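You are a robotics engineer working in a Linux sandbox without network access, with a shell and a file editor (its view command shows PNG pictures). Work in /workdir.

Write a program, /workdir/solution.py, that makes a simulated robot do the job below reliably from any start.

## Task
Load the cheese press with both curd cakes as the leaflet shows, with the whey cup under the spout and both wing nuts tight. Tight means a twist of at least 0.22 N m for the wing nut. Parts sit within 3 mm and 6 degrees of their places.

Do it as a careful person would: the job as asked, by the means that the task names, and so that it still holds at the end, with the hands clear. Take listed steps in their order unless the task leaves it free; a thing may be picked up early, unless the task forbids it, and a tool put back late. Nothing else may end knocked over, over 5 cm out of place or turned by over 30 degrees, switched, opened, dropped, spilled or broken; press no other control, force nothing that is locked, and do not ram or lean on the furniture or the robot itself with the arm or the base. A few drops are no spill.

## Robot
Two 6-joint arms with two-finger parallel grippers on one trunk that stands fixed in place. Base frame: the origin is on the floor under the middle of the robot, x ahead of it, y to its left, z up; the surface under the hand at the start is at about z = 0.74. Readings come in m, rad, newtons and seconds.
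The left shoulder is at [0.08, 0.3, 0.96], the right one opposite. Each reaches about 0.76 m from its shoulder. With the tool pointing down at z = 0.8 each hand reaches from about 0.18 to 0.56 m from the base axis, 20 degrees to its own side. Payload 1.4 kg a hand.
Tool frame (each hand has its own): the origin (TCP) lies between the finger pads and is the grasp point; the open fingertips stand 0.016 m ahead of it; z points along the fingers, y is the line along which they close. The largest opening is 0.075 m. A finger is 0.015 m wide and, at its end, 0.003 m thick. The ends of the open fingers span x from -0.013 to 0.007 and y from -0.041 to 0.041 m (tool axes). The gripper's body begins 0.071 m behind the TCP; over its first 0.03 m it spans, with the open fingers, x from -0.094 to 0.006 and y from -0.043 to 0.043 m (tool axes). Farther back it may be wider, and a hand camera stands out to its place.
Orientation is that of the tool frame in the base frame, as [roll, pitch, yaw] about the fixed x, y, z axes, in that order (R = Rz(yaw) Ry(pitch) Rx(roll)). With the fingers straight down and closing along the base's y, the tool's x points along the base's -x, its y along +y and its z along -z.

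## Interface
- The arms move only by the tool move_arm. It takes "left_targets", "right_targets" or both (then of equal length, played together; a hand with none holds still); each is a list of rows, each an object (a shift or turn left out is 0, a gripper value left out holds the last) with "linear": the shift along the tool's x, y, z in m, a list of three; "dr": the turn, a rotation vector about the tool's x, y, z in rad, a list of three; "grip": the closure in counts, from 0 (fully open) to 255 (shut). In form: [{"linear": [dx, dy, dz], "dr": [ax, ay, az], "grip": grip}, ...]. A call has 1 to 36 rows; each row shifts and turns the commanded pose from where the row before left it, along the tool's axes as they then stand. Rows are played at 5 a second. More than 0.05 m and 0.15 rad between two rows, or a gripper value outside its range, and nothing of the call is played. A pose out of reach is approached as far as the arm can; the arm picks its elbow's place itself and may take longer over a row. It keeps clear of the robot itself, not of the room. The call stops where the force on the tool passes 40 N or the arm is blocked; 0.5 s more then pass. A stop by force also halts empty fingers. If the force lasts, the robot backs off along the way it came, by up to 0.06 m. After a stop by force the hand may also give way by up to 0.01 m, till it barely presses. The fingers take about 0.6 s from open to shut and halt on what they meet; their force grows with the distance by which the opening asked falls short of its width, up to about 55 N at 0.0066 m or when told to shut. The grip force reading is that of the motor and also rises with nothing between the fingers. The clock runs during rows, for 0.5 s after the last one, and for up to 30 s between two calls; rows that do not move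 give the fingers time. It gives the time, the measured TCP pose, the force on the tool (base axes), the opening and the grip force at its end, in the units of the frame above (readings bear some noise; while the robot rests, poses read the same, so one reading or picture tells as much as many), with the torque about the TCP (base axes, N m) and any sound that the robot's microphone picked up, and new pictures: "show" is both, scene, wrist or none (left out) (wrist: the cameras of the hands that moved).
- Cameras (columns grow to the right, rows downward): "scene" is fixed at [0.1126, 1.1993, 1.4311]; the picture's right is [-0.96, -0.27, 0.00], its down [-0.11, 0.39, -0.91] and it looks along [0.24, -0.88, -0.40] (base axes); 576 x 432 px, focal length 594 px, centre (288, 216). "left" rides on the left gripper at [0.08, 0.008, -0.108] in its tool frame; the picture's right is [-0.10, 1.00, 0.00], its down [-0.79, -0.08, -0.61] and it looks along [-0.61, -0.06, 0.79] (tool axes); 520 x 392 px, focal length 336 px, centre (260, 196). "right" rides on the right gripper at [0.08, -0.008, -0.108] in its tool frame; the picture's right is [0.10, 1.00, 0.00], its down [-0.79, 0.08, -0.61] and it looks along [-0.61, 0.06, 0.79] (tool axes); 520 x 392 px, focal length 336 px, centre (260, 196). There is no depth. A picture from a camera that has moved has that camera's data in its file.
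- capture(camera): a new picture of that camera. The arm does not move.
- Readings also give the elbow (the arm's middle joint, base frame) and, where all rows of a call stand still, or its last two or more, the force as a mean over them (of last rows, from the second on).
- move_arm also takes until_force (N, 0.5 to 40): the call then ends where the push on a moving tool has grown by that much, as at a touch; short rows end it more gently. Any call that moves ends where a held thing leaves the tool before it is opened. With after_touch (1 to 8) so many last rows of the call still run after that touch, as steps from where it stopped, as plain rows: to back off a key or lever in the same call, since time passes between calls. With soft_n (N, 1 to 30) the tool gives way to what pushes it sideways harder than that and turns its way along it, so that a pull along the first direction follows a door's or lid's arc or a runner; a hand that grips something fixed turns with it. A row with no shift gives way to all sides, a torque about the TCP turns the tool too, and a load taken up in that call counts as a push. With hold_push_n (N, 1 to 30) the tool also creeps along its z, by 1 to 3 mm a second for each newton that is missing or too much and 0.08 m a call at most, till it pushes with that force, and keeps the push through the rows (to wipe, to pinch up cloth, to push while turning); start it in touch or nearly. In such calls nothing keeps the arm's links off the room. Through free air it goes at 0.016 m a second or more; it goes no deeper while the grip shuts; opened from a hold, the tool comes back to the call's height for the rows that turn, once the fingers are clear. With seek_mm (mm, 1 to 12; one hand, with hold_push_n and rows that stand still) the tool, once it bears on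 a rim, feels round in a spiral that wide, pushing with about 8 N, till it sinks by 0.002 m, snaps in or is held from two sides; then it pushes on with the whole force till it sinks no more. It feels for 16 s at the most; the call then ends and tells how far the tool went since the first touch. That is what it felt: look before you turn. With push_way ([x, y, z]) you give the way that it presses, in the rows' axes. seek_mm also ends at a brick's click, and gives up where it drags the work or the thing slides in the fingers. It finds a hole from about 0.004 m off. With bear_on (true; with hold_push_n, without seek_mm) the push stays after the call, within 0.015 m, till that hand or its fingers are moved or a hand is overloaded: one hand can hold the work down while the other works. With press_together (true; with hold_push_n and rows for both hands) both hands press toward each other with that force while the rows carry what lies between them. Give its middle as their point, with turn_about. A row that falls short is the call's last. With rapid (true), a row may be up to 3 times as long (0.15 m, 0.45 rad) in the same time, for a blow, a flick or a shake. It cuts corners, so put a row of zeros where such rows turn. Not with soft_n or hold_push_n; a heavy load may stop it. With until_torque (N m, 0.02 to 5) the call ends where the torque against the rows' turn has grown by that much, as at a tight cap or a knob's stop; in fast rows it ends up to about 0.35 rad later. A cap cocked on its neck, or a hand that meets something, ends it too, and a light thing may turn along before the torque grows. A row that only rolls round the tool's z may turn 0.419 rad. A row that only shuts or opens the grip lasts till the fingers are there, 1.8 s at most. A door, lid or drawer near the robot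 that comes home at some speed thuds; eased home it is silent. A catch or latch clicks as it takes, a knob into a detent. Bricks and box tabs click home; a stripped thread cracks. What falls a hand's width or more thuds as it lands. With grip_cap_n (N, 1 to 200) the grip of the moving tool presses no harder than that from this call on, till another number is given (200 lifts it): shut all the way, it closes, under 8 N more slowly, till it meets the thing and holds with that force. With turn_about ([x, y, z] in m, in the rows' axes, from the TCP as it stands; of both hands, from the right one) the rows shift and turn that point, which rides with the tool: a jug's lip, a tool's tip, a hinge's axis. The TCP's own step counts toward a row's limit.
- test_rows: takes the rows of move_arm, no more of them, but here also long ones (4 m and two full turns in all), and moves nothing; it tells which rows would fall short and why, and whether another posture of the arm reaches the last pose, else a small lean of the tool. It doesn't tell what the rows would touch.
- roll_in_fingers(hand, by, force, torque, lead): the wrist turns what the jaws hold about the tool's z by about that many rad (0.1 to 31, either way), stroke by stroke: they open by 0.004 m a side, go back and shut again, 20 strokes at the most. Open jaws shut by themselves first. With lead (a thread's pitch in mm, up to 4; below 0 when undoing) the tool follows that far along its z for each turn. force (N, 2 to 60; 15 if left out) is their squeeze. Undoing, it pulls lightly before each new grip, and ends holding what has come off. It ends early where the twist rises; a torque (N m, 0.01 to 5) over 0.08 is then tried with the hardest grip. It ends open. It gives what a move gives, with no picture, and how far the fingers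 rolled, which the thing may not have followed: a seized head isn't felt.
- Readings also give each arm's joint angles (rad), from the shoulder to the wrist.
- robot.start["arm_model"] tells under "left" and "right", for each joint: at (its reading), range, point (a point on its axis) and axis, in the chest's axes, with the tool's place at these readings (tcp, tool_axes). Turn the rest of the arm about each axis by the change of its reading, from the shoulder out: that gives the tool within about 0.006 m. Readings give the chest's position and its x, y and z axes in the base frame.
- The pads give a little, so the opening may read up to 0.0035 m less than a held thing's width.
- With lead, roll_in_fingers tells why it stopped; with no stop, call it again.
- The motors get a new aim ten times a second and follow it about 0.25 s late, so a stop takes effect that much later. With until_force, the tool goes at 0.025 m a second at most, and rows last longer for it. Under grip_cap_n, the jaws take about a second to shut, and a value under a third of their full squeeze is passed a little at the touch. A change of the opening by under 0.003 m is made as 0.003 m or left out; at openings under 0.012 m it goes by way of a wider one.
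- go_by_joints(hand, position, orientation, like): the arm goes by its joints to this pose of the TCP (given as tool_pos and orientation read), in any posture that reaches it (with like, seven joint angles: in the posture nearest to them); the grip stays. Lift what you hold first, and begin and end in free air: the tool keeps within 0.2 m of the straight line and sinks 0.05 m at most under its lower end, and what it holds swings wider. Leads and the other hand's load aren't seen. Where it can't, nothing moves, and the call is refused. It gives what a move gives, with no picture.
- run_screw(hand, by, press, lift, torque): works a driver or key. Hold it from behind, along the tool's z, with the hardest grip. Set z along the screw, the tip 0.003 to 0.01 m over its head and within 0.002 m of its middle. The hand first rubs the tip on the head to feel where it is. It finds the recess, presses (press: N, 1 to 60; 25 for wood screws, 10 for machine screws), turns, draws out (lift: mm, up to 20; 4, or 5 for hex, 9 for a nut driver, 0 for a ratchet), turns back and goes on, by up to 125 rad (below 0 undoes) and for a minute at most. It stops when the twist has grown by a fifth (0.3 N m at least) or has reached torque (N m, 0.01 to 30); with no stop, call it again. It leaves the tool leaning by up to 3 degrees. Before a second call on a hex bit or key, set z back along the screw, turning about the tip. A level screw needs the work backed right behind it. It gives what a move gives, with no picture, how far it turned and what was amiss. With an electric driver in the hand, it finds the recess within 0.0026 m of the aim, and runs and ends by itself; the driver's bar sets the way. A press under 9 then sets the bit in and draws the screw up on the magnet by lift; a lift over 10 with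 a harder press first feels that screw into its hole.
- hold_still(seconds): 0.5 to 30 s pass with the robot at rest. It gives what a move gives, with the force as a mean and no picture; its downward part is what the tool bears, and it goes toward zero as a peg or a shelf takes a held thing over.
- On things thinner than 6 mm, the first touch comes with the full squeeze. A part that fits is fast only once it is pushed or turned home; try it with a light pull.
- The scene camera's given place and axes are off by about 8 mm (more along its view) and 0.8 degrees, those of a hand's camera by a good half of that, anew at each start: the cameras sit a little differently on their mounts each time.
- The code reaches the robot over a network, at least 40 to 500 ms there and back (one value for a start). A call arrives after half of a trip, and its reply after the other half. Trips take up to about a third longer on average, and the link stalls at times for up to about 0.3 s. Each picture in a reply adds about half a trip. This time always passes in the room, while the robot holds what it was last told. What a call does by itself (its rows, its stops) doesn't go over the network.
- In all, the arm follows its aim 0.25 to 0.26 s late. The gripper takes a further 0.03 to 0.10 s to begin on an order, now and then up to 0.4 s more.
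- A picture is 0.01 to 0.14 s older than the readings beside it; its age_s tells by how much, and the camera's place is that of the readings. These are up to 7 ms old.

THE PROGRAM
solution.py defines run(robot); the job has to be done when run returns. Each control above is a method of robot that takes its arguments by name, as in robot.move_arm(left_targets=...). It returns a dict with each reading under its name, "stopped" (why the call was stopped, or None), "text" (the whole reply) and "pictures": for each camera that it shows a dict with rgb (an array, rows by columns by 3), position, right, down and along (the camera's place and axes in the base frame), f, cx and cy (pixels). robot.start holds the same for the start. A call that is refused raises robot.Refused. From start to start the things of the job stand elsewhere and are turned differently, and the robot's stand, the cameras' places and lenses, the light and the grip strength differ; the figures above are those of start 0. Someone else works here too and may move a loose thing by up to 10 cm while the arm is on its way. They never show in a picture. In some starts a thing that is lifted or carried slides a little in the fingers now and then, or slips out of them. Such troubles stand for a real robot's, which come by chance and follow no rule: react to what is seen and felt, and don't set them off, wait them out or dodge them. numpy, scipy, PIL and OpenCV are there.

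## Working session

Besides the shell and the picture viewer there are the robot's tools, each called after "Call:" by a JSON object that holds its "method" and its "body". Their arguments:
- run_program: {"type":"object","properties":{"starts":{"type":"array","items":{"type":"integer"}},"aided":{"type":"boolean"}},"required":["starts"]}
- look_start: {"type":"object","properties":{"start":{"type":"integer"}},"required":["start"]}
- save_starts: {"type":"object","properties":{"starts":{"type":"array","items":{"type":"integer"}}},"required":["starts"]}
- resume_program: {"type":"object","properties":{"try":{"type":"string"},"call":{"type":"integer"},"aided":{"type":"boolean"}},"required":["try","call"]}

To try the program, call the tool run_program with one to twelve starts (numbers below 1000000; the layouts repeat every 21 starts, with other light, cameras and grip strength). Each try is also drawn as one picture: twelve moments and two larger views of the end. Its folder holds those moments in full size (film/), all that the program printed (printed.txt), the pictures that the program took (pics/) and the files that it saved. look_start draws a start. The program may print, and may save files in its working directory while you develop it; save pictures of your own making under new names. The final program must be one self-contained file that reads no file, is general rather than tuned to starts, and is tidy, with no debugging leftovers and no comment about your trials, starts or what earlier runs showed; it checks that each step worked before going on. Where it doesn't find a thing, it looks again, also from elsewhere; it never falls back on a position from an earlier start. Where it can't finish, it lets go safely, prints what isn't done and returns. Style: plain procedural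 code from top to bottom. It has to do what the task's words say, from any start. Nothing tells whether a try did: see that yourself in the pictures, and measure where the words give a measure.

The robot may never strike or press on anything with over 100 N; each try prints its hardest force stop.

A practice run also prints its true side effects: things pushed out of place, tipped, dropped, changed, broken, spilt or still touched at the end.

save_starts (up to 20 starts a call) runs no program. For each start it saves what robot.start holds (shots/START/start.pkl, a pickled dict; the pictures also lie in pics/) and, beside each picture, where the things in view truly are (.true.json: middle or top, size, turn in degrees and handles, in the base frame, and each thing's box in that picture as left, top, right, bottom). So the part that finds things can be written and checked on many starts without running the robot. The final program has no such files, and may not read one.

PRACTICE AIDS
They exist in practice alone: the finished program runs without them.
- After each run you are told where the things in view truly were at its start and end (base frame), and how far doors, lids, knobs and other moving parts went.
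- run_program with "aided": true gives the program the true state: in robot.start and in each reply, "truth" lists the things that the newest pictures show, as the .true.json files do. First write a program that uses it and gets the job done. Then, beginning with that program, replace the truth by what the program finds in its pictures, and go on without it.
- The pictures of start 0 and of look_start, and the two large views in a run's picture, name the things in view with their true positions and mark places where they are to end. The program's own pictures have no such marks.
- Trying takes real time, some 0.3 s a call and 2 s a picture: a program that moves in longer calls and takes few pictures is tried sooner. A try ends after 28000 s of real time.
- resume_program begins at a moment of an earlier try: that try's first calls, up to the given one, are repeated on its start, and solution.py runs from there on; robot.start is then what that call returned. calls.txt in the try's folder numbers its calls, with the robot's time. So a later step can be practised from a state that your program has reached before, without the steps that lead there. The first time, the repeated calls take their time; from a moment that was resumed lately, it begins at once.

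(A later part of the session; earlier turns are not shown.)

```bash
cd /workdir; ls; ls dev dev/src; wc -l dev/src/*.py; ls runs | tail -15; cat dev/rep.py
```

```text
dev
pics
runs
shots
solution.py
start0
dev:
__pycache__
ba0.py
ba1.py
ba2.py
build.sh
crop.py
d1.pkl
d2.pkl
dv.py
edge.py
ex1.py
fing.py
gz.py
kin1.py
lib0.py
lib1.py
m.png
m2.png
mont.py
plot.py
pp.py
press.py
rep.py
rep_010_start1.pkl
rep_010_start14.pkl
rep_010_start2.pkl
rep_011_start0.pkl
rep_011_start1.pkl
shapes.py
src
src_v1
src_v2
steps.py
t1.py
t_bar.py
t_cal.py
t_err.py
t_feas.py
t_fing.py
t_kp.py
t_lag.py
t_nut.py
t_plan.py
t_rep.py
t_rep2.py
t_rep3.py
t_shape.py
t_shape2.py
t_shape3.py
t_shape4.py
t_shape5.py
t_shape6.py
t_thr.py
t_views.py
t_z.py
z.png
z2.png
zoom.py

dev/src:
10_head.py
20_shapes.py
25_parts.py
30_arm.py
40_vision.py
45_search.py
50_motion.py
60_look.py
70_plan.py
80_handle.py
84_bar.py
86_nuts.py
90_job.py
   92 dev/src/10_head.py
  125 dev/src/20_shapes.py
   67 dev/src/25_parts.py
  200 dev/src/30_arm.py
  217 dev/src/40_vision.py
  125 dev/src/45_search.py
  214 dev/src/50_motion.py
  122 dev/src/60_look.py
   84 dev/src/70_plan.py
  174 dev/src/80_handle.py
  106 dev/src/84_bar.py
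  128 dev/src/86_nuts.py
  150 dev/src/90_job.py
 1804 total
024_start3
025_start3
026_start3
027_start3
028_start3
029_start3
030_start3
031_start3
032_start21
032_start22
032_start23
032_start25
032_start26
032_start27
032_start35
import sys,glob,re
for d in sorted(sum([glob.glob(f'/workdir/runs/{a}*') for a in sys.argv[1:]],[])):
    try: L=open(d+'/trace.txt').read().split('\n')
    except OSError: print(d,'no trace');continue
    ck=[l for l in L if 'CHECKPOINT' in l]
    print('==',d[14:],'last',ck[-1] if ck else None,[l[l.index(']')+2:] for l in L if ' END ' in l or 'ALL DONE' in l or 'NOT DONE' in l],'lined',sum('LINED' in l for l in L),'strokes',sum('STROKE' in l for l in L))
    for l in [l for l in L if 'TROUBLE' in l or 'CRASH' in l or 'FOUND' in l][:9]: print('  ',re.sub(r' w=\d+','',l).replace('insist ','').replace('TROUBLE ','')[:190])
```

```bash
cd /workdir; python3 dev/rep.py 032 | cut -c1-220 | head -150
```

```text
== 032_start21 last [467 t=785 w=1235] CHECKPOINT 10 ['NOT DONE the left nut', ' END cpu 170 MB 688'] lined 12 strokes 0
   [543 t=910]  the nut is not where it was < load_nut load put line_up sight
   [553 t=930]  the nut is not where it was < empty_hands set_down sight
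   [595 t=1010]  the nut cannot be found < find_again
   [636 t=1088]  the nut cannot be found < find_again
   [677 t=1165]  the nut cannot be found < find_again
   [718 t=1243]  the nut cannot be found < find_again
   [759 t=1322]  the nut cannot be found < find_again
   [800 t=1401]  the nut cannot be found < find_again
   [802 t=1407]  FOUND nut est [336.6   9.3 750. ] yaw -177.5 tilt 0.5 | true [335.   3. 748.] yaw 1.0 tilt 125
== 032_start22 last [761 t=1602 w=2250] CHECKPOINT 12 ['ALL DONE', ' END cpu 149 MB 693'] lined 12 strokes 26
   [77 t=148]  the cup does not sit in its place < load_cup load put check_seat
   [104 t=192]  the cup does not sit in its place < load_cup load put check_seat
   [678 t=1438]  the right arm stopped in row 5 (right hand): the held thing left the tool; the commanded pose is now the measured one < tighten_nuts screw stroke swing follow play
== 032_start23 last [751 t=1796 w=2483] CHECKPOINT 12 ['ALL DONE', ' END cpu 143 MB 694'] lined 10 strokes 29
   [149 t=308]  the mould is not where it was < load_mould load fetch take sight
   [153 t=318]  FOUND mould est [380.1 224.8 775.1] yaw -1.3 tilt 0.0 | true [380. 223. 775.] yaw -72.0 tilt 0
   [428 t=844]  the right arm stopped in row 7 (right hand): the held thing left the tool; the commanded pose is now the measured one < load_nut load fetch make_way set_down travel follow play
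   [431 t=848]  FOUND nut est [ 562.7 -354.4  751. ] yaw -69.6 tilt 0.0 | true [ 562. -356.  751.] yaw -71.0 tilt 0
   [618 t=1440]  the right arm stopped in row 5 (right hand): the held thing left the tool; the commanded pose is now the measured one < tighten_nuts screw stroke swing follow play
== 032_start25 last [185 t=349 w=546] CHECKPOINT 04 ['NOT DONE the left cake', ' END cpu 210 MB 751'] lined 4 strokes 0
   [51 t=107]  the cup is not where it was < load_cup load fetch take sight
   [53 t=111]  FOUND cup est [438.  444.4 762. ] yaw 0.0 tilt 0.0 | true [444. 436. 762.] yaw -87.0 tilt 0
   [200 t=386]  the right arm stopped in row 18 (right hand): the held thing left the tool; the commanded pose is now the measured one < load_cake load put travel follow play
   [243 t=471]  the cake cannot be found < find_again
   [284 t=553]  the cake cannot be found < find_again
   [325 t=635]  the cake cannot be found < find_again
   [366 t=717]  the cake cannot be found < find_again
   [407 t=798]  the cake cannot be found < find_again
   [448 t=878]  the cake cannot be found < find_again
== 032_start26 last [925 t=1920 w=2630] CHECKPOINT 12 ['ALL DONE', ' END cpu 171 MB 731'] lined 15 strokes 30
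   [69 t=135]  the cup does not sit in its place < load_cup load put check_seat
   [79 t=159]  the cup is not where it was < load_cup load fetch take sight
   [83 t=167]  FOUND cup est [459.3   1.3 772.4] yaw 21.1 tilt 1.1 | true [448.   0. 773.] yaw -66.0 tilt 2
   [110 t=212]  the cup does not sit in its place < load_cup load put check_seat
   [139 t=260]  the cup does not sit in its place < load_cup load put check_seat
   [191 t=342]  the cup does not sit in its place < load_cup load put check_seat
   [545 t=963]  the right arm did not get to where it was sent < load_nut load put watch_rod travel follow
   [626 t=1153]  the left arm stopped in row 4 (left hand): the held thing left the tool; the commanded pose is now the measured one < tighten_nuts screw stroke swing follow play
   [648 t=1219]  the left arm stopped in row 6 (left hand): the held thing left the tool; the commanded pose is now the measured one < tighten_nuts screw stroke swing follow play
== 032_start27 last [771 t=2027 w=2726] CHECKPOINT 12 ['ALL DONE', ' END cpu 140 MB 691'] lined 11 strokes 30
   [407 t=924]  the nut is not where it was < load_nut load fetch take sight
   [409 t=929]  FOUND nut est [371.4  77.5 751. ] yaw -0.7 tilt 0.0 | true [376.  74. 751.] yaw -2.0 tilt 0
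== 032_start35 last [379 t=650 w=977] CHECKPOINT 08 ['NOT DONE the bar', ' END cpu 156 MB 522'] lined 10 strokes 0
   [81 t=154]  the cup does not sit in its place < load_cup load put check_seat
   [133 t=240]  the pan is not where it was < load_pan load fetch make_way take sight
   [135 t=242]  FOUND pan est [664.8 343.3 748.8] yaw 20.1 tilt 0.0 | true [659. 342. 749.] yaw -70.0 tilt 0
   [480 t=780]  the bar does not go over the first rod < load_bar thread_bar
   [558 t=866]  the bar does not go over the first rod < load_bar thread_bar
   [642 t=957]  the bar does not go over the first rod < load_bar thread_bar
   [722 t=1044]  the bar does not go over the first rod < load_bar thread_bar
   [784 t=1112]  the bar does not go over the first rod < load_bar thread_bar
   [859 t=1196]  the bar does not go over the first rod < load_bar thread_bar
```

```bash
cd /workdir/dev/src; cat 10_head.py 20_shapes.py 25_parts.py 30_arm.py
```

```text
"""Load the cheese press: cup, pan, moulds, cakes, followers, bar and wing nuts.

The hand cameras do all the measuring.  The edges of simple solid models are fitted to each
picture, and one Kalman filter keeps the places of the parts together with the errors of the
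arms and of the camera mounts.  Units are metres, radians and newtons.
"""
import heapq

import cv2
import numpy as np
from numpy.linalg import inv, norm
from scipy.spatial import ConvexHull
from scipy.spatial.transform import Rotation

TABLE = 0.74
OPEN = 0.075
JOINTS = [0, 1, 3, 4, 5, 6]
UP = np.array([0.0, 0.0, 1.0])


class Record:
    """Named values."""

    def __init__(self, **values):
        vars(self).update(values)


class Trouble(Exception):
    """A step that did not work."""


world = Record()


# ---------------------------------------------------------------- rigid motions

def frame(position=(0, 0, 0), turn=(0, 0, 0)):
    pose = np.eye(4)
    pose[:3, :3] = Rotation.from_rotvec(turn).as_matrix()
    pose[:3, 3] = position
    return pose


def upright(x, y, z, yaw=0.0):
    return frame((x, y, z), (0, 0, yaw))


def leaning(position, heading, lean, spin=0.0):
    """Tool pose whose fingers lean from straight down toward the heading."""
    return (frame(position, (0, 0, heading)) @ frame(turn=(0, np.pi - lean, 0))
            @ frame(turn=(0, 0, spin)))


def shifted(pose, by):
    pose = np.array(pose)
    pose[..., :3, 3] += by
    return pose


def carry(pose, points):
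    return points @ np.swapaxes(pose[..., :3, :3], -1, -2) + pose[..., None, :3, 3]


def turn_of(matrix):
    return Rotation.from_matrix(matrix[..., :3, :3]).as_rotvec()


def yaw_of(pose):
    return np.arctan2(pose[1, 0], pose[0, 0])


def tilt_of(pose):
    return np.arccos(np.clip(pose[2, 2], -1, 1))


def wrapped(angle, period=2 * np.pi):
    return (angle + period / 2) % period - period / 2


def unit(vectors):
    return vectors / np.maximum(norm(vectors, axis=-1, keepdims=True), 1e-12)


def cross_matrix(v):
    return np.cross(np.eye(3), v)


def adjoint(pose):
    rot = pose[:3, :3]
    return np.block([[rot, cross_matrix(pose[:3, 3]) @ rot], [np.zeros((3, 3)), rot]])


# ---------------------------------------------------------------- solid models

def block(corners, lines=()):
    """A convex solid, with the polylines of it that show in pictures."""
    corners = np.array(corners, float)
    hull = ConvexHull(corners)
    return Record(planes=np.unique(hull.equations.round(6), axis=0), faces=corners[hull.simplices],
                  lines=[np.array(line, float) for line in lines])


def box(x0, x1, y0, y1, z0, z1, shows='tsb'):
    """Shows its top, side and bottom edges as the letters say."""
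    ring = [(x0, y0), (x1, y0), (x1, y1), (x0, y1), (x0, y0)]
    top, bottom = [(x, y, z1) for x, y in ring], [(x, y, z0) for x, y in ring]
    lines = [top] * ('t' in shows) + [bottom] * ('b' in shows)
    return block(top + bottom, lines + list(zip(top[1:], bottom[1:])) * ('s' in shows))


def polar(x, y, radius, z, angle):
    return np.c_[x + radius * np.cos(angle), y + radius * np.sin(angle), z + 0 * angle]


def circle(x, y, radius, z, count=48):
    return polar(x, y, radius, z, np.linspace(0, 2 * np.pi, count + 1))


def tube(x, y, inner, outer, z0, z1, shows='tsb', profile=None):
    """An upright tube; besides the letters of a box, i is its inner rim and f its inner foot.
    Its side may show as a turned profile of (radius, height)."""
    profile = np.array(profile or [(outer, z0), (outer, z1)])
    rims = dict(t=profile[-1], b=profile[0], i=(inner, z1), f=(inner, z0))
    return Record(size=(x, y, inner, outer, z0, z1), sides=[(x, y, profile)] * ('s' in shows),
                  lines=[circle(x, y, *rims[key]) for key in shows if key in rims])


def along_lines(lines, step):
    """Evenly spaced points on polylines, and the directions there."""
    points, ways = [np.zeros((0, 3))], [np.zeros((0, 3))]
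    for line in lines:
        legs = np.diff(line, axis=0)
        ends = np.r_[0, np.cumsum(norm(legs, axis=1))]
        count = max(1, round(ends[-1] / step))
        at = (np.arange(count) + 0.5) * ends[-1] / count
        leg = np.searchsorted(ends, at) - 1
        points.append(line[leg] + unit(legs[leg]) * (at - ends[leg])[:, None])
        ways.append(unit(legs[leg]))
    return np.vstack(points), np.vstack(ways)


def skin_of(solid, step):
    """Points that cover the outside of a solid."""
    if hasattr(solid, 'size'):
        x, y, _, outer, z0, z1 = solid.size
        return np.vstack([circle(x, y, outer, z, int(6.3 * outer / step) + 4)
                          for z in np.linspace(z0, z1, int((z1 - z0) / step) + 2)])
    count = int(np.ptp(solid.faces, axis=1).max() / step) + 2
    mix = np.array([(a, b, count - a - b) for a in range(count + 1) for b in range(count + 1 - a)])
    points = (mix @ solid.faces / count).reshape(-1, 3)
    points = points[np.unique(np.round(points / step), axis=0, return_index=True)[1]]
    return np.vstack([points, np.unique(solid.faces.reshape(-1, 3), axis=0)])


def model(*solids, step=0.009, gleam=0.0):
    blocks = [s.planes for s in solids if hasattr(s, 'planes')]
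    most = max([len(planes) for planes in blocks], default=1)
    points, ways = along_lines([line for s in solids for line in s.lines], 0.001)
    skin = np.vstack([skin_of(s, step) for s in solids])
    return Record(
        planes=np.array([np.resize(planes, (most, 4)) for planes in blocks]).reshape(-1, most, 4),
        tubes=np.array([s.size for s in solids if hasattr(s, 'size')]).reshape(-1, 6),
        sides=[side for s in solids for side in getattr(s, 'sides', ())],
        points=points, ways=ways, skin=skin, low=skin.min(0), high=skin.max(0), gleam=gleam, squeeze=np.eye(3))


def squeezed(shape, along, ratio):
    return Record(**{**vars(shape), 'squeeze': np.eye(3) - (1 - ratio) * np.outer(along, along)})


def outline(shape, eye):
    """Edge points and their directions, with the sides of round solids as the eye sees them."""
    lines, eye = [], eye @ inv(shape.squeeze)
    for x, y, profile in shape.sides:
        toward, away = np.arctan2(eye[1] - y, eye[0] - x), np.hypot(eye[0] - x, eye[1] - y)
        (radius, z), (out, up) = profile[:-1].T, np.diff(profile, axis=0).T
        spread = np.arccos(np.clip((radius + out / (up + 1e-9) * (eye[2] - z)) / away, -1, 1))
        for s in SIDES:
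            lines += [polar(x, y, *profile[k:k + 2].T, toward + s * spread[k]) for k in np.flatnonzero(np.sin(spread) > 0.01)]
            lines += [polar(x, y, *profile[k + 1], toward + s * np.linspace(*spread[k:k + 2], 16))
                      for k in np.flatnonzero(np.diff(spread))]
    points, ways = along_lines(lines, 0.001)
    return np.vstack([shape.points, points]) @ shape.squeeze, np.vstack([shape.ways, ways]) @ shape.squeeze


def covered(shape, points, eye, grow):
    """Which points the shape, grown a little, hides from the eye."""
    points, ray = points @ inv(shape.squeeze), (eye - points) @ inv(shape.squeeze)
    normals, level = shape.planes[..., :3], shape.planes[..., 3] - grow
    rate = np.tensordot(ray, normals, (1, 2)) + 1e-12
    cut = -(np.tensordot(points, normals, (1, 2)) + level) / rate
    inside = np.where(rate > 0, cut, 1).min(2, initial=1) - np.where(rate < 0, cut, 0).max(2, initial=0)

    x, y, inner, outer, z0, z1 = shape.tubes.T
    ends = (np.stack([z0 - grow, z1 + grow])[:, None] - points[:, 2:]) / (ray[:, 2:] + 1e-12)
    first, last = np.maximum(ends.min(0), 0), np.minimum(ends.max(0), 1)
    dx, dy = points[:, :1] - x, points[:, 1:2] - y
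    flat = ray[:, :1] ** 2 + ray[:, 1:2] ** 2 + 1e-12
    nearest = -(dx * ray[:, :1] + dy * ray[:, 1:2]) / flat
    chords = []
    for radius in (outer + grow, np.maximum(inner - grow, 0) * (inner > 0)):
        half = np.sqrt(np.maximum(nearest ** 2 - (dx ** 2 + dy ** 2 - radius ** 2) / flat, 0))
        chords.append(np.maximum(np.minimum(last, nearest + half) - np.maximum(first, nearest - half), 0))
    return np.hstack([inside, chords[0] - chords[1]]).max(1) * norm(ray, axis=1) > 0.0003


def distance(shape, points):
    """Distance of points from the shape; negative inside."""
    to_blocks = (np.tensordot(points, shape.planes[..., :3], (1, 2)) + shape.planes[..., 3]).max(2)
    x, y, inner, outer, z0, z1 = shape.tubes.T
    radius = np.hypot(points[:, :1] - x, points[:, 1:2] - y)
    side = np.maximum(radius - outer, np.where(inner > 0, inner - radius, -1))
    end = np.maximum(z0 - points[:, 2:], points[:, 2:] - z1)
    to_tubes = np.where(np.minimum(side, end) > 0, np.hypot(side, end), np.maximum(side, end))
    return np.hstack([to_blocks, to_tubes]).min(1)


# ---------------------------------------------------------------- the parts and the hand

PLATE = 0.010
BED = 0.062
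ROD_Y = 0.100
ROD_TOP = 0.210
CUP_X = -0.0893
MOULD_Y = 0.040
SIDES = (1, -1)

PRESS = model(
    box(-0.124, 0.0623, -0.1343, 0.1343, 0.002, PLATE, 'tb'),
    box(-0.058, 0.058, -0.1245, 0.1245, 0.0434, BED),
    tube(CUP_X, 0, 0.0254, 0.0309, PLATE, 0.0165, 'tbif'),
    *[box(-0.05, 0.05, s * 0.1 - 0.015, s * 0.1 + 0.015, PLATE, 0.0434, '') for s in SIDES],
    *[tube(0, s * ROD_Y, 0, 0.00385, BED, ROD_TOP, 'ts') for s in SIDES],
    *[tube(0, s * ROD_Y, 0, 0.0089, BED, 0.064, 't') for s in SIDES],
    *[tube(a * x, s * y, 0, 0.0026, BED, 0.0696, 'sb')
      for a in SIDES for s in SIDES for x, y in ((0.0491, 0.055), (0.0278, 0.0873))])

PAN = model(
    box(-0.0437, 0.0437, -0.0825, 0.0825, 0, 0.0037, 't'),
    box(0.0416, 0.0437, -0.0825, 0.0825, 0.0037, 0.0175, 't'),
    box(-0.0749, -0.0437, -0.0116, 0.0116, 0, 0.0037, 't'),
    *[box(-0.0437, 0.0437, s * 0.0804, s * 0.0825, 0.0037, 0.0175, 't') for s in SIDES],
    *[box(-0.0437, -0.0416, s * 0.0123, s * 0.0825, 0.0037, 0.0175, 't') for s in SIDES],
    *[box(-0.0749, -0.0437, s * 0.0095, s * 0.0116, 0.0037, 0.0119, 't') for s in SIDES],
    *[tube(0, s * MOULD_Y, 0.0306, 0.0334, 0.0037, 0.0079, 'tif') for s in SIDES], gleam=0.55)

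WING = np.array([(8, 2.8), (15.8, 5.5), (21.8, 14.4), (20.2, 21.2), (18.1, 22.1), (11.2, 20.1), (8, 12)]) / 1000
WINGS = [[[(s * x, y, z) for x, z in WING] for y in (-0.0019, 0.0019)] for s in SIDES]
CAKE = [(0, 0), (0.0225, 0), (0.0247, 0.0014), (0.0255, 0.004), (0.0255, 0.041), (0.0248, 0.0434), (0.0229, 0.0452), (0, 0.0452)]

SHAPES = dict(
    press=PRESS,
    pan=PAN,
    cup=model(tube(0, 0, 0.0215, 0.0245, 0.0015, 0.044, 'tsbi'), tube(0, 0, 0, 0.023, 0, 0.002, '')),
    mould=model(tube(0, 0, 0.0281, 0.0296, 0, 0.070, 'tsbi'), tube(0, 0, 0, 0.0281, 0, 0.0035, '')),
    board=model(box(-0.085, 0.085, -0.045, 0.045, 0, 0.012)),
    cake=model(tube(0, 0, 0, 0.0255, 0.004, 0.041, 's', CAKE), tube(0, 0, 0, 0.0225, 0, 0.045, '')),
    follower=model(tube(0, 0, 0, 0.026, 0.001, 0.0118), tube(0, 0, 0, 0.011, 0.0142, 0.054),
                   tube(0, 0, 0, 0.0105, 0, 0.014, '')),
    bar=model(box(-0.12, 0.12, -0.016, 0.016, 0, 0.016),
              *[tube(s * ROD_Y, 0, 0, 0.0048, 0.0159, 0.016, 't') for s in SIDES]),
    nut=model(tube(0, 0, 0.004, 0.00885, 0, 0.0122, 'tsbi'), *[block(np.vstack(faces), faces) for faces in WINGS]))

WEIGHTS = dict(cup=1.1, pan=2.5, mould=0.4, cake=0.9, follower=0.3, bar=0.8, nut=0.3)

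# A finger as (x, y, z) from its gripping face: its thick straight back and its thin slanted edge.
FINGER_BACK = np.array([(6.5, 2.6, 15.5), (6.7, 3.0, 11.5), (6.7, 4.3, 6.5), (6.7, 6.2, -3.5),
                        (6.7, 7.8, -14.5), (6.7, 12.5, -24), (6.7, 15.5, -32.5),
                        (6.7, 18.4, -39.5), (6.7, 21.3, -45.5), (6.7, 24.7, -53.5)]) / 1000
FINGER_EDGE = np.array([(6.5, 0.2, 15.8), (-3, 0.2, 15.5), (-6.1, 0.1, 13.5), (-8.8, 0.1, 10.2),
                        (-14.6, 0, 4.5), (-19.5, 0.3, -1.8), (-25, 0.7, -7.5), (-32.4, 1, -16),
                        (-40, 1.5, -24.2), (-50, 2.2, -34.5)]) / 1000
FINGER_TIP = np.vstack([FINGER_BACK[:5], FINGER_EDGE[:8], [(0.0067, 0, -0.016), (-0.0324, 0.004, -0.016)]])
FINGER_ROOT = np.vstack([FINGER_BACK[4:], FINGER_EDGE[7:], [(0.0067, 0, -0.016), (0.0067, 0.002, -0.066),
                         (0.0067, 0.025, -0.066), (-0.088, 0.003, -0.066), (-0.088, 0.015, -0.066)]])
FINGERS = [model(block(FINGER_TIP * (1, s, 1), [FINGER_EDGE * (1, s, 1), FINGER_BACK * (1, s, 1)]),
                 block(FINGER_ROOT * (1, s, 1)), step=0.007) for s in SIDES]
PALM = model(box(-0.094, 0.006, -0.048, 0.048, -0.101, -0.064, ''),
             tube(-0.044, 0, 0, 0.032, -0.2, -0.101, ''),
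             box(-0.145, -0.075, -0.032, 0.032, -0.205, -0.135, ''), step=0.018)
CAMERA = model(box(0.068, 0.108, -0.024, 0.024, -0.138, -0.098, ''),
               box(-0.015, 0.07, -0.01, 0.01, -0.132, -0.112, ''), step=0.014)


# ---------------------------------------------------------------- arm kinematics

# An arm's unknowns in the filter: joint offsets, sag under gravity, what these two leave over
# in the present posture, how the arm stands on the trunk, and how the camera sits on the hand.
OFFSET, SAG, PLAY, STAND, MOUNT = [slice(k, k + 6) for k in range(0, 30, 6)]
PLAY_SPREAD = np.array([1, 1, 1.2, 1.5, 1.5, 1.5]) / 1000
ARM_SPREAD = np.r_[10, 15, 15, 40, 25, 45, 0, 15, 15, 25, 30, 0, 1000 * PLAY_SPREAD,
                   4, 2.5, 2, 4, 9, 0, 4, 4, 6, 8, 8, 8] / 1000
ARM_USUAL = np.r_[[0] * 6, 0, 19, 5, 88, 0, 0, [0] * 10, -15, [0] * 7] / 1000

# A joint's aim has to lead its angle.  The lead is made of an offset, gravity, the pull of the
# cables, the load, friction, friction from gravity, and an offset and a friction of the posture.
DRIVE_USUAL = np.array([(0, 0, 0, 22, 7.5, 0, 0, 0), (0, -10, 0, 22, 5, 58, 0, 0), (0, 0, 0, 18, 8, 38, 0, 0),
                        (0, 0, 4, 50, 21, 25, 0, 0), (0, 0, 5, 70, 20, 20, 0, 0), (0, 0, 5.5, 70, 15, 0, 0, 0)]) / 1000
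DRIVE_SPREAD = np.array([(1, 0, 1, 6, 1.5, 0, 2, 1.5), (2, 8, 3, 8, 2, 8, 3, 2), (3, 10, 3, 7, 3, 10, 4.5, 2.5),
                         (2, 20, 4, 25, 3, 20, 4, 2.5), (1, 20, 3, 30, 3, 20, 1.5, 2), (1, 0, 3, 30, 3, 0, 2, 2)]) / 1000


def add_unknowns(spread):
    """Make room in the filter; returns the indices of the new unknowns."""
    first = len(world.cov)
    world.cov = np.pad(world.cov, (0, len(spread)))
    world.cov[first:, first:] = np.diag(np.square(spread))
    return np.arange(first, len(world.cov))


def make_arm(name, side):
    given = world.reading['arm_model'][name]
    chest = np.array(world.reading['chest position'])
    axes = unit(np.array(given['axis'])[JOINTS])
    points = np.array(given['point'])[JOINTS] + chest
    screws = np.zeros((6, 4, 4))
    screws[:, :3, :3] = [cross_matrix(axis) for axis in axes]
    screws[:, :3, 3] = np.cross(points, axes)
    along = unit(np.array([-0.6093, -0.0597 * side, 0.7907]))
    right = unit(np.array([-0.098 * side, 1, 0]))
    mount = frame((0.0808, 0.008 * side, -0.1082), turn_of(np.c_[right, np.cross(along, right), along]))
    at = np.array(given['at'])[JOINTS]
    return Record(
        name=name, side=side, base=points[0], axes=axes, points=points, screws=screws, at=at,
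        zero=frame(np.array(given['tcp']) + chest, turn_of(np.array(given['tool_axes']).T)),
        limits=np.array(given['range'])[JOINTS].T, mount=mount, errors=ARM_USUAL.copy(),
        index=add_unknowns(ARM_SPREAD), stand=np.eye(4), q=at, aim=at, astray=0, opening=OPEN, held=None,
        drive=DRIVE_USUAL.copy(), drive_cov=np.eye(8) * DRIVE_SPREAD[:, None] ** 2)


def other_than(arm):
    return world.arms[arm is world.arms[0]]


def chain(arm, q):
    """Tool pose at joint angles, and the tool's shift and turn for each joint."""
    angle = (q - arm.at)[..., None, None]
    links = np.eye(4) + np.sin(angle) * arm.screws + (1 - np.cos(angle)) * (arm.screws @ arm.screws)
    links[..., 0, :, :] = arm.stand @ links[..., 0, :, :]
    for joint in range(1, 6):
        links[..., joint, :, :] = links[..., joint - 1, :, :] @ links[..., joint, :, :]
    pose = links[..., 5, :, :] @ arm.zero
    axes = (links[..., :3, :3] @ arm.axes[..., None])[..., 0]
    points = (links[..., :3, :3] @ arm.points[..., None])[..., 0] + links[..., :3, 3]
    shifts = np.cross(axes, pose[..., None, :3, 3] - points)
    return pose, np.swapaxes(np.concatenate([shifts, axes], -1), -1, -2)


def gravity_levers(arm, q, point=(-0.044, 0, -0.12)):
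    pose, rates = chain(arm, q)
    middle = pose[..., :3, :3] @ point
    return -rates[..., 2, :] - np.cross(np.swapaxes(rates[..., 3:, :], -1, -2), middle[..., None, :])[..., 2]


def joint_errors(arm, q):
    return arm.errors[OFFSET] + arm.errors[SAG] * gravity_levers(arm, q) + arm.errors[PLAY]


def joints_of(arm):
    """The true joint angles, as far as they are known."""
    return arm.q + joint_errors(arm, arm.q)


def tool_of(arm):
    return chain(arm, joints_of(arm))[0]


def mount_of(arm):
    return arm.mount @ frame(*arm.errors[MOUNT].reshape(2, 3))


def tool_twists(arm):
    """How the tool shifts and turns, in its own axes, with each unknown of the filter."""
    pose, rates = chain(arm, joints_of(arm))
    rates = np.kron(np.eye(2), pose[:3, :3].T) @ rates
    twists = np.zeros((6, len(world.cov)))
    twists[:, arm.index[:STAND.stop]] = np.hstack([rates, rates * gravity_levers(arm, arm.q), rates,
                                                   adjoint(inv(pose) @ frame(arm.base))])
    return twists


def solve_joints(arm, poses, near=None):
    """Joint angles for tool poses, and how far each is from the nearest limit (< 0: no solution)."""
    poses = np.reshape(poses, (-1, 4, 4))
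    if near is None:
        wrist = carry(poses, np.array([[-0.044, 0, -0.166]]))[:, 0] - arm.base
        near = np.tile([0, 0.4, 1.5, 0.6, 1.57, 0], (len(poses), 1))
        near[:, 0] = np.arctan2(wrist[:, 1], wrist[:, 0]) * arm.axes[0, 2]
    q = np.broadcast_to(near, (len(poses), 6)).copy()
    low, high = arm.limits + np.outer((0.26, 0), np.eye(6)[2])
    weight = np.array([1, 1, 1, 0.25, 0.25, 0.25])
    for _ in range(25):
        now, rates = chain(arm, q)
        miss = np.c_[poses[:, :3, 3] - now[:, :3, 3], turn_of(poses @ np.swapaxes(now * (1, 1, 1, 0), 1, 2))] * weight
        if np.abs(miss).max() < 1e-5:
            break
        rates = rates * weight[:, None]
        across = np.swapaxes(rates, 1, 2)
        step = np.linalg.solve(across @ rates + 2e-5 * np.eye(6), across @ miss[..., None])[..., 0]
        q = np.clip(q + step / np.maximum(1, np.abs(step).max(1, keepdims=True) / 0.4), low, high)
    room = np.minimum(q - low - (0, 0, 0.1, 0, 0, 0), high - q).min(1) - 0.06
    return q, np.where(norm(miss, axis=1) < 3e-4, room, -1.0)


def take_reading(reading):
    """Note the joints and grips of a reply; a changed posture loosens what is known of the play."""
    world.reading = reading
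    for arm in world.arms:
        q = np.array(reading[arm.name + '_joint angles'])[JOINTS]
        change = np.abs(q - arm.q)
        kept = np.exp(-norm(change) - 0.15 * np.minimum(change / 0.004, 1) ** 2)
        play = arm.index[PLAY]
        world.cov[play] *= kept[:, None]
        world.cov[:, play] *= kept
        world.cov[play, play] += (1 - kept ** 2) * PLAY_SPREAD ** 2
        arm.errors[PLAY] *= kept
        arm.q, arm.opening = q, reading[arm.name + '_grip_width']


# ---------------------------------------------------------------- things

def all_of(kind):
    return [thing for thing in world.things if thing.kind == kind]


def add_thing(kind, pose, spread):
    thing = Record(kind=kind, shape=SHAPES[kind], pose=pose, holder=None, index=add_unknowns(spread),
                   done=False, lost=False, share=None)
    world.things.append(thing)
    return thing


def reset_thing(thing, pose, spread, holder=None):
    """Forget what was known: the pose is in the holder's tool frame, or in the base frame."""
    thing.pose, thing.holder = pose, holder
    world.cov[thing.index] = 0
    world.cov[:, thing.index] = 0
    world.cov[np.ix_(thing.index, thing.index)] = np.diag(np.square(spread)) if np.ndim(spread) == 1 else spread


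def place_of(thing):
    return tool_of(thing.holder) @ thing.pose if thing.holder else thing.pose


def thing_twists(thing):
    twists = np.zeros((6, len(world.cov)))
    twists[:, thing.index] = np.eye(6)
    return twists + adjoint(inv(thing.pose)) @ tool_twists(thing.holder) if thing.holder else twists


def loosen(thing, spread, axes=np.eye(4)):
    """Allow for a thing having moved by about so much, along and about the axes of a frame in it."""
    moves = adjoint(axes) * spread
    world.cov[np.ix_(thing.index, thing.index)] += moves @ moves.T


def hand_over(thing, holder):
    """From now on the thing rides with this arm, or stands free."""
    twists, place = thing_twists(thing), place_of(thing)
    if thing.holder:
        thing.holder.held = None
    thing.holder, thing.pose, thing.shape = holder, place, SHAPES[thing.kind]
    if holder:
        holder.held, thing.pose = thing, inv(tool_of(holder)) @ place
        twists -= adjoint(inv(thing.pose)) @ tool_twists(holder)
    change = np.eye(len(world.cov))
    change[thing.index] = twists
    world.cov = change @ world.cov @ change.T


def hand_parts(opening):
    """The solids of a hand in its tool frame."""
    fingers = [(shape, frame((0, s * opening / 2, 0))) for shape, s in zip(FINGERS, SIDES)]
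    return fingers + [(PALM, np.eye(4)), (CAMERA, np.eye(4))]


def correct(change):
    for arm in world.arms:
        arm.errors += change[arm.index]
        arm.stand = frame(arm.base) @ frame(*arm.errors[STAND].reshape(2, 3)) @ frame(-arm.base)
    for thing in world.things:
        thing.pose = thing.pose @ frame(*change[thing.index].reshape(2, 3))
```

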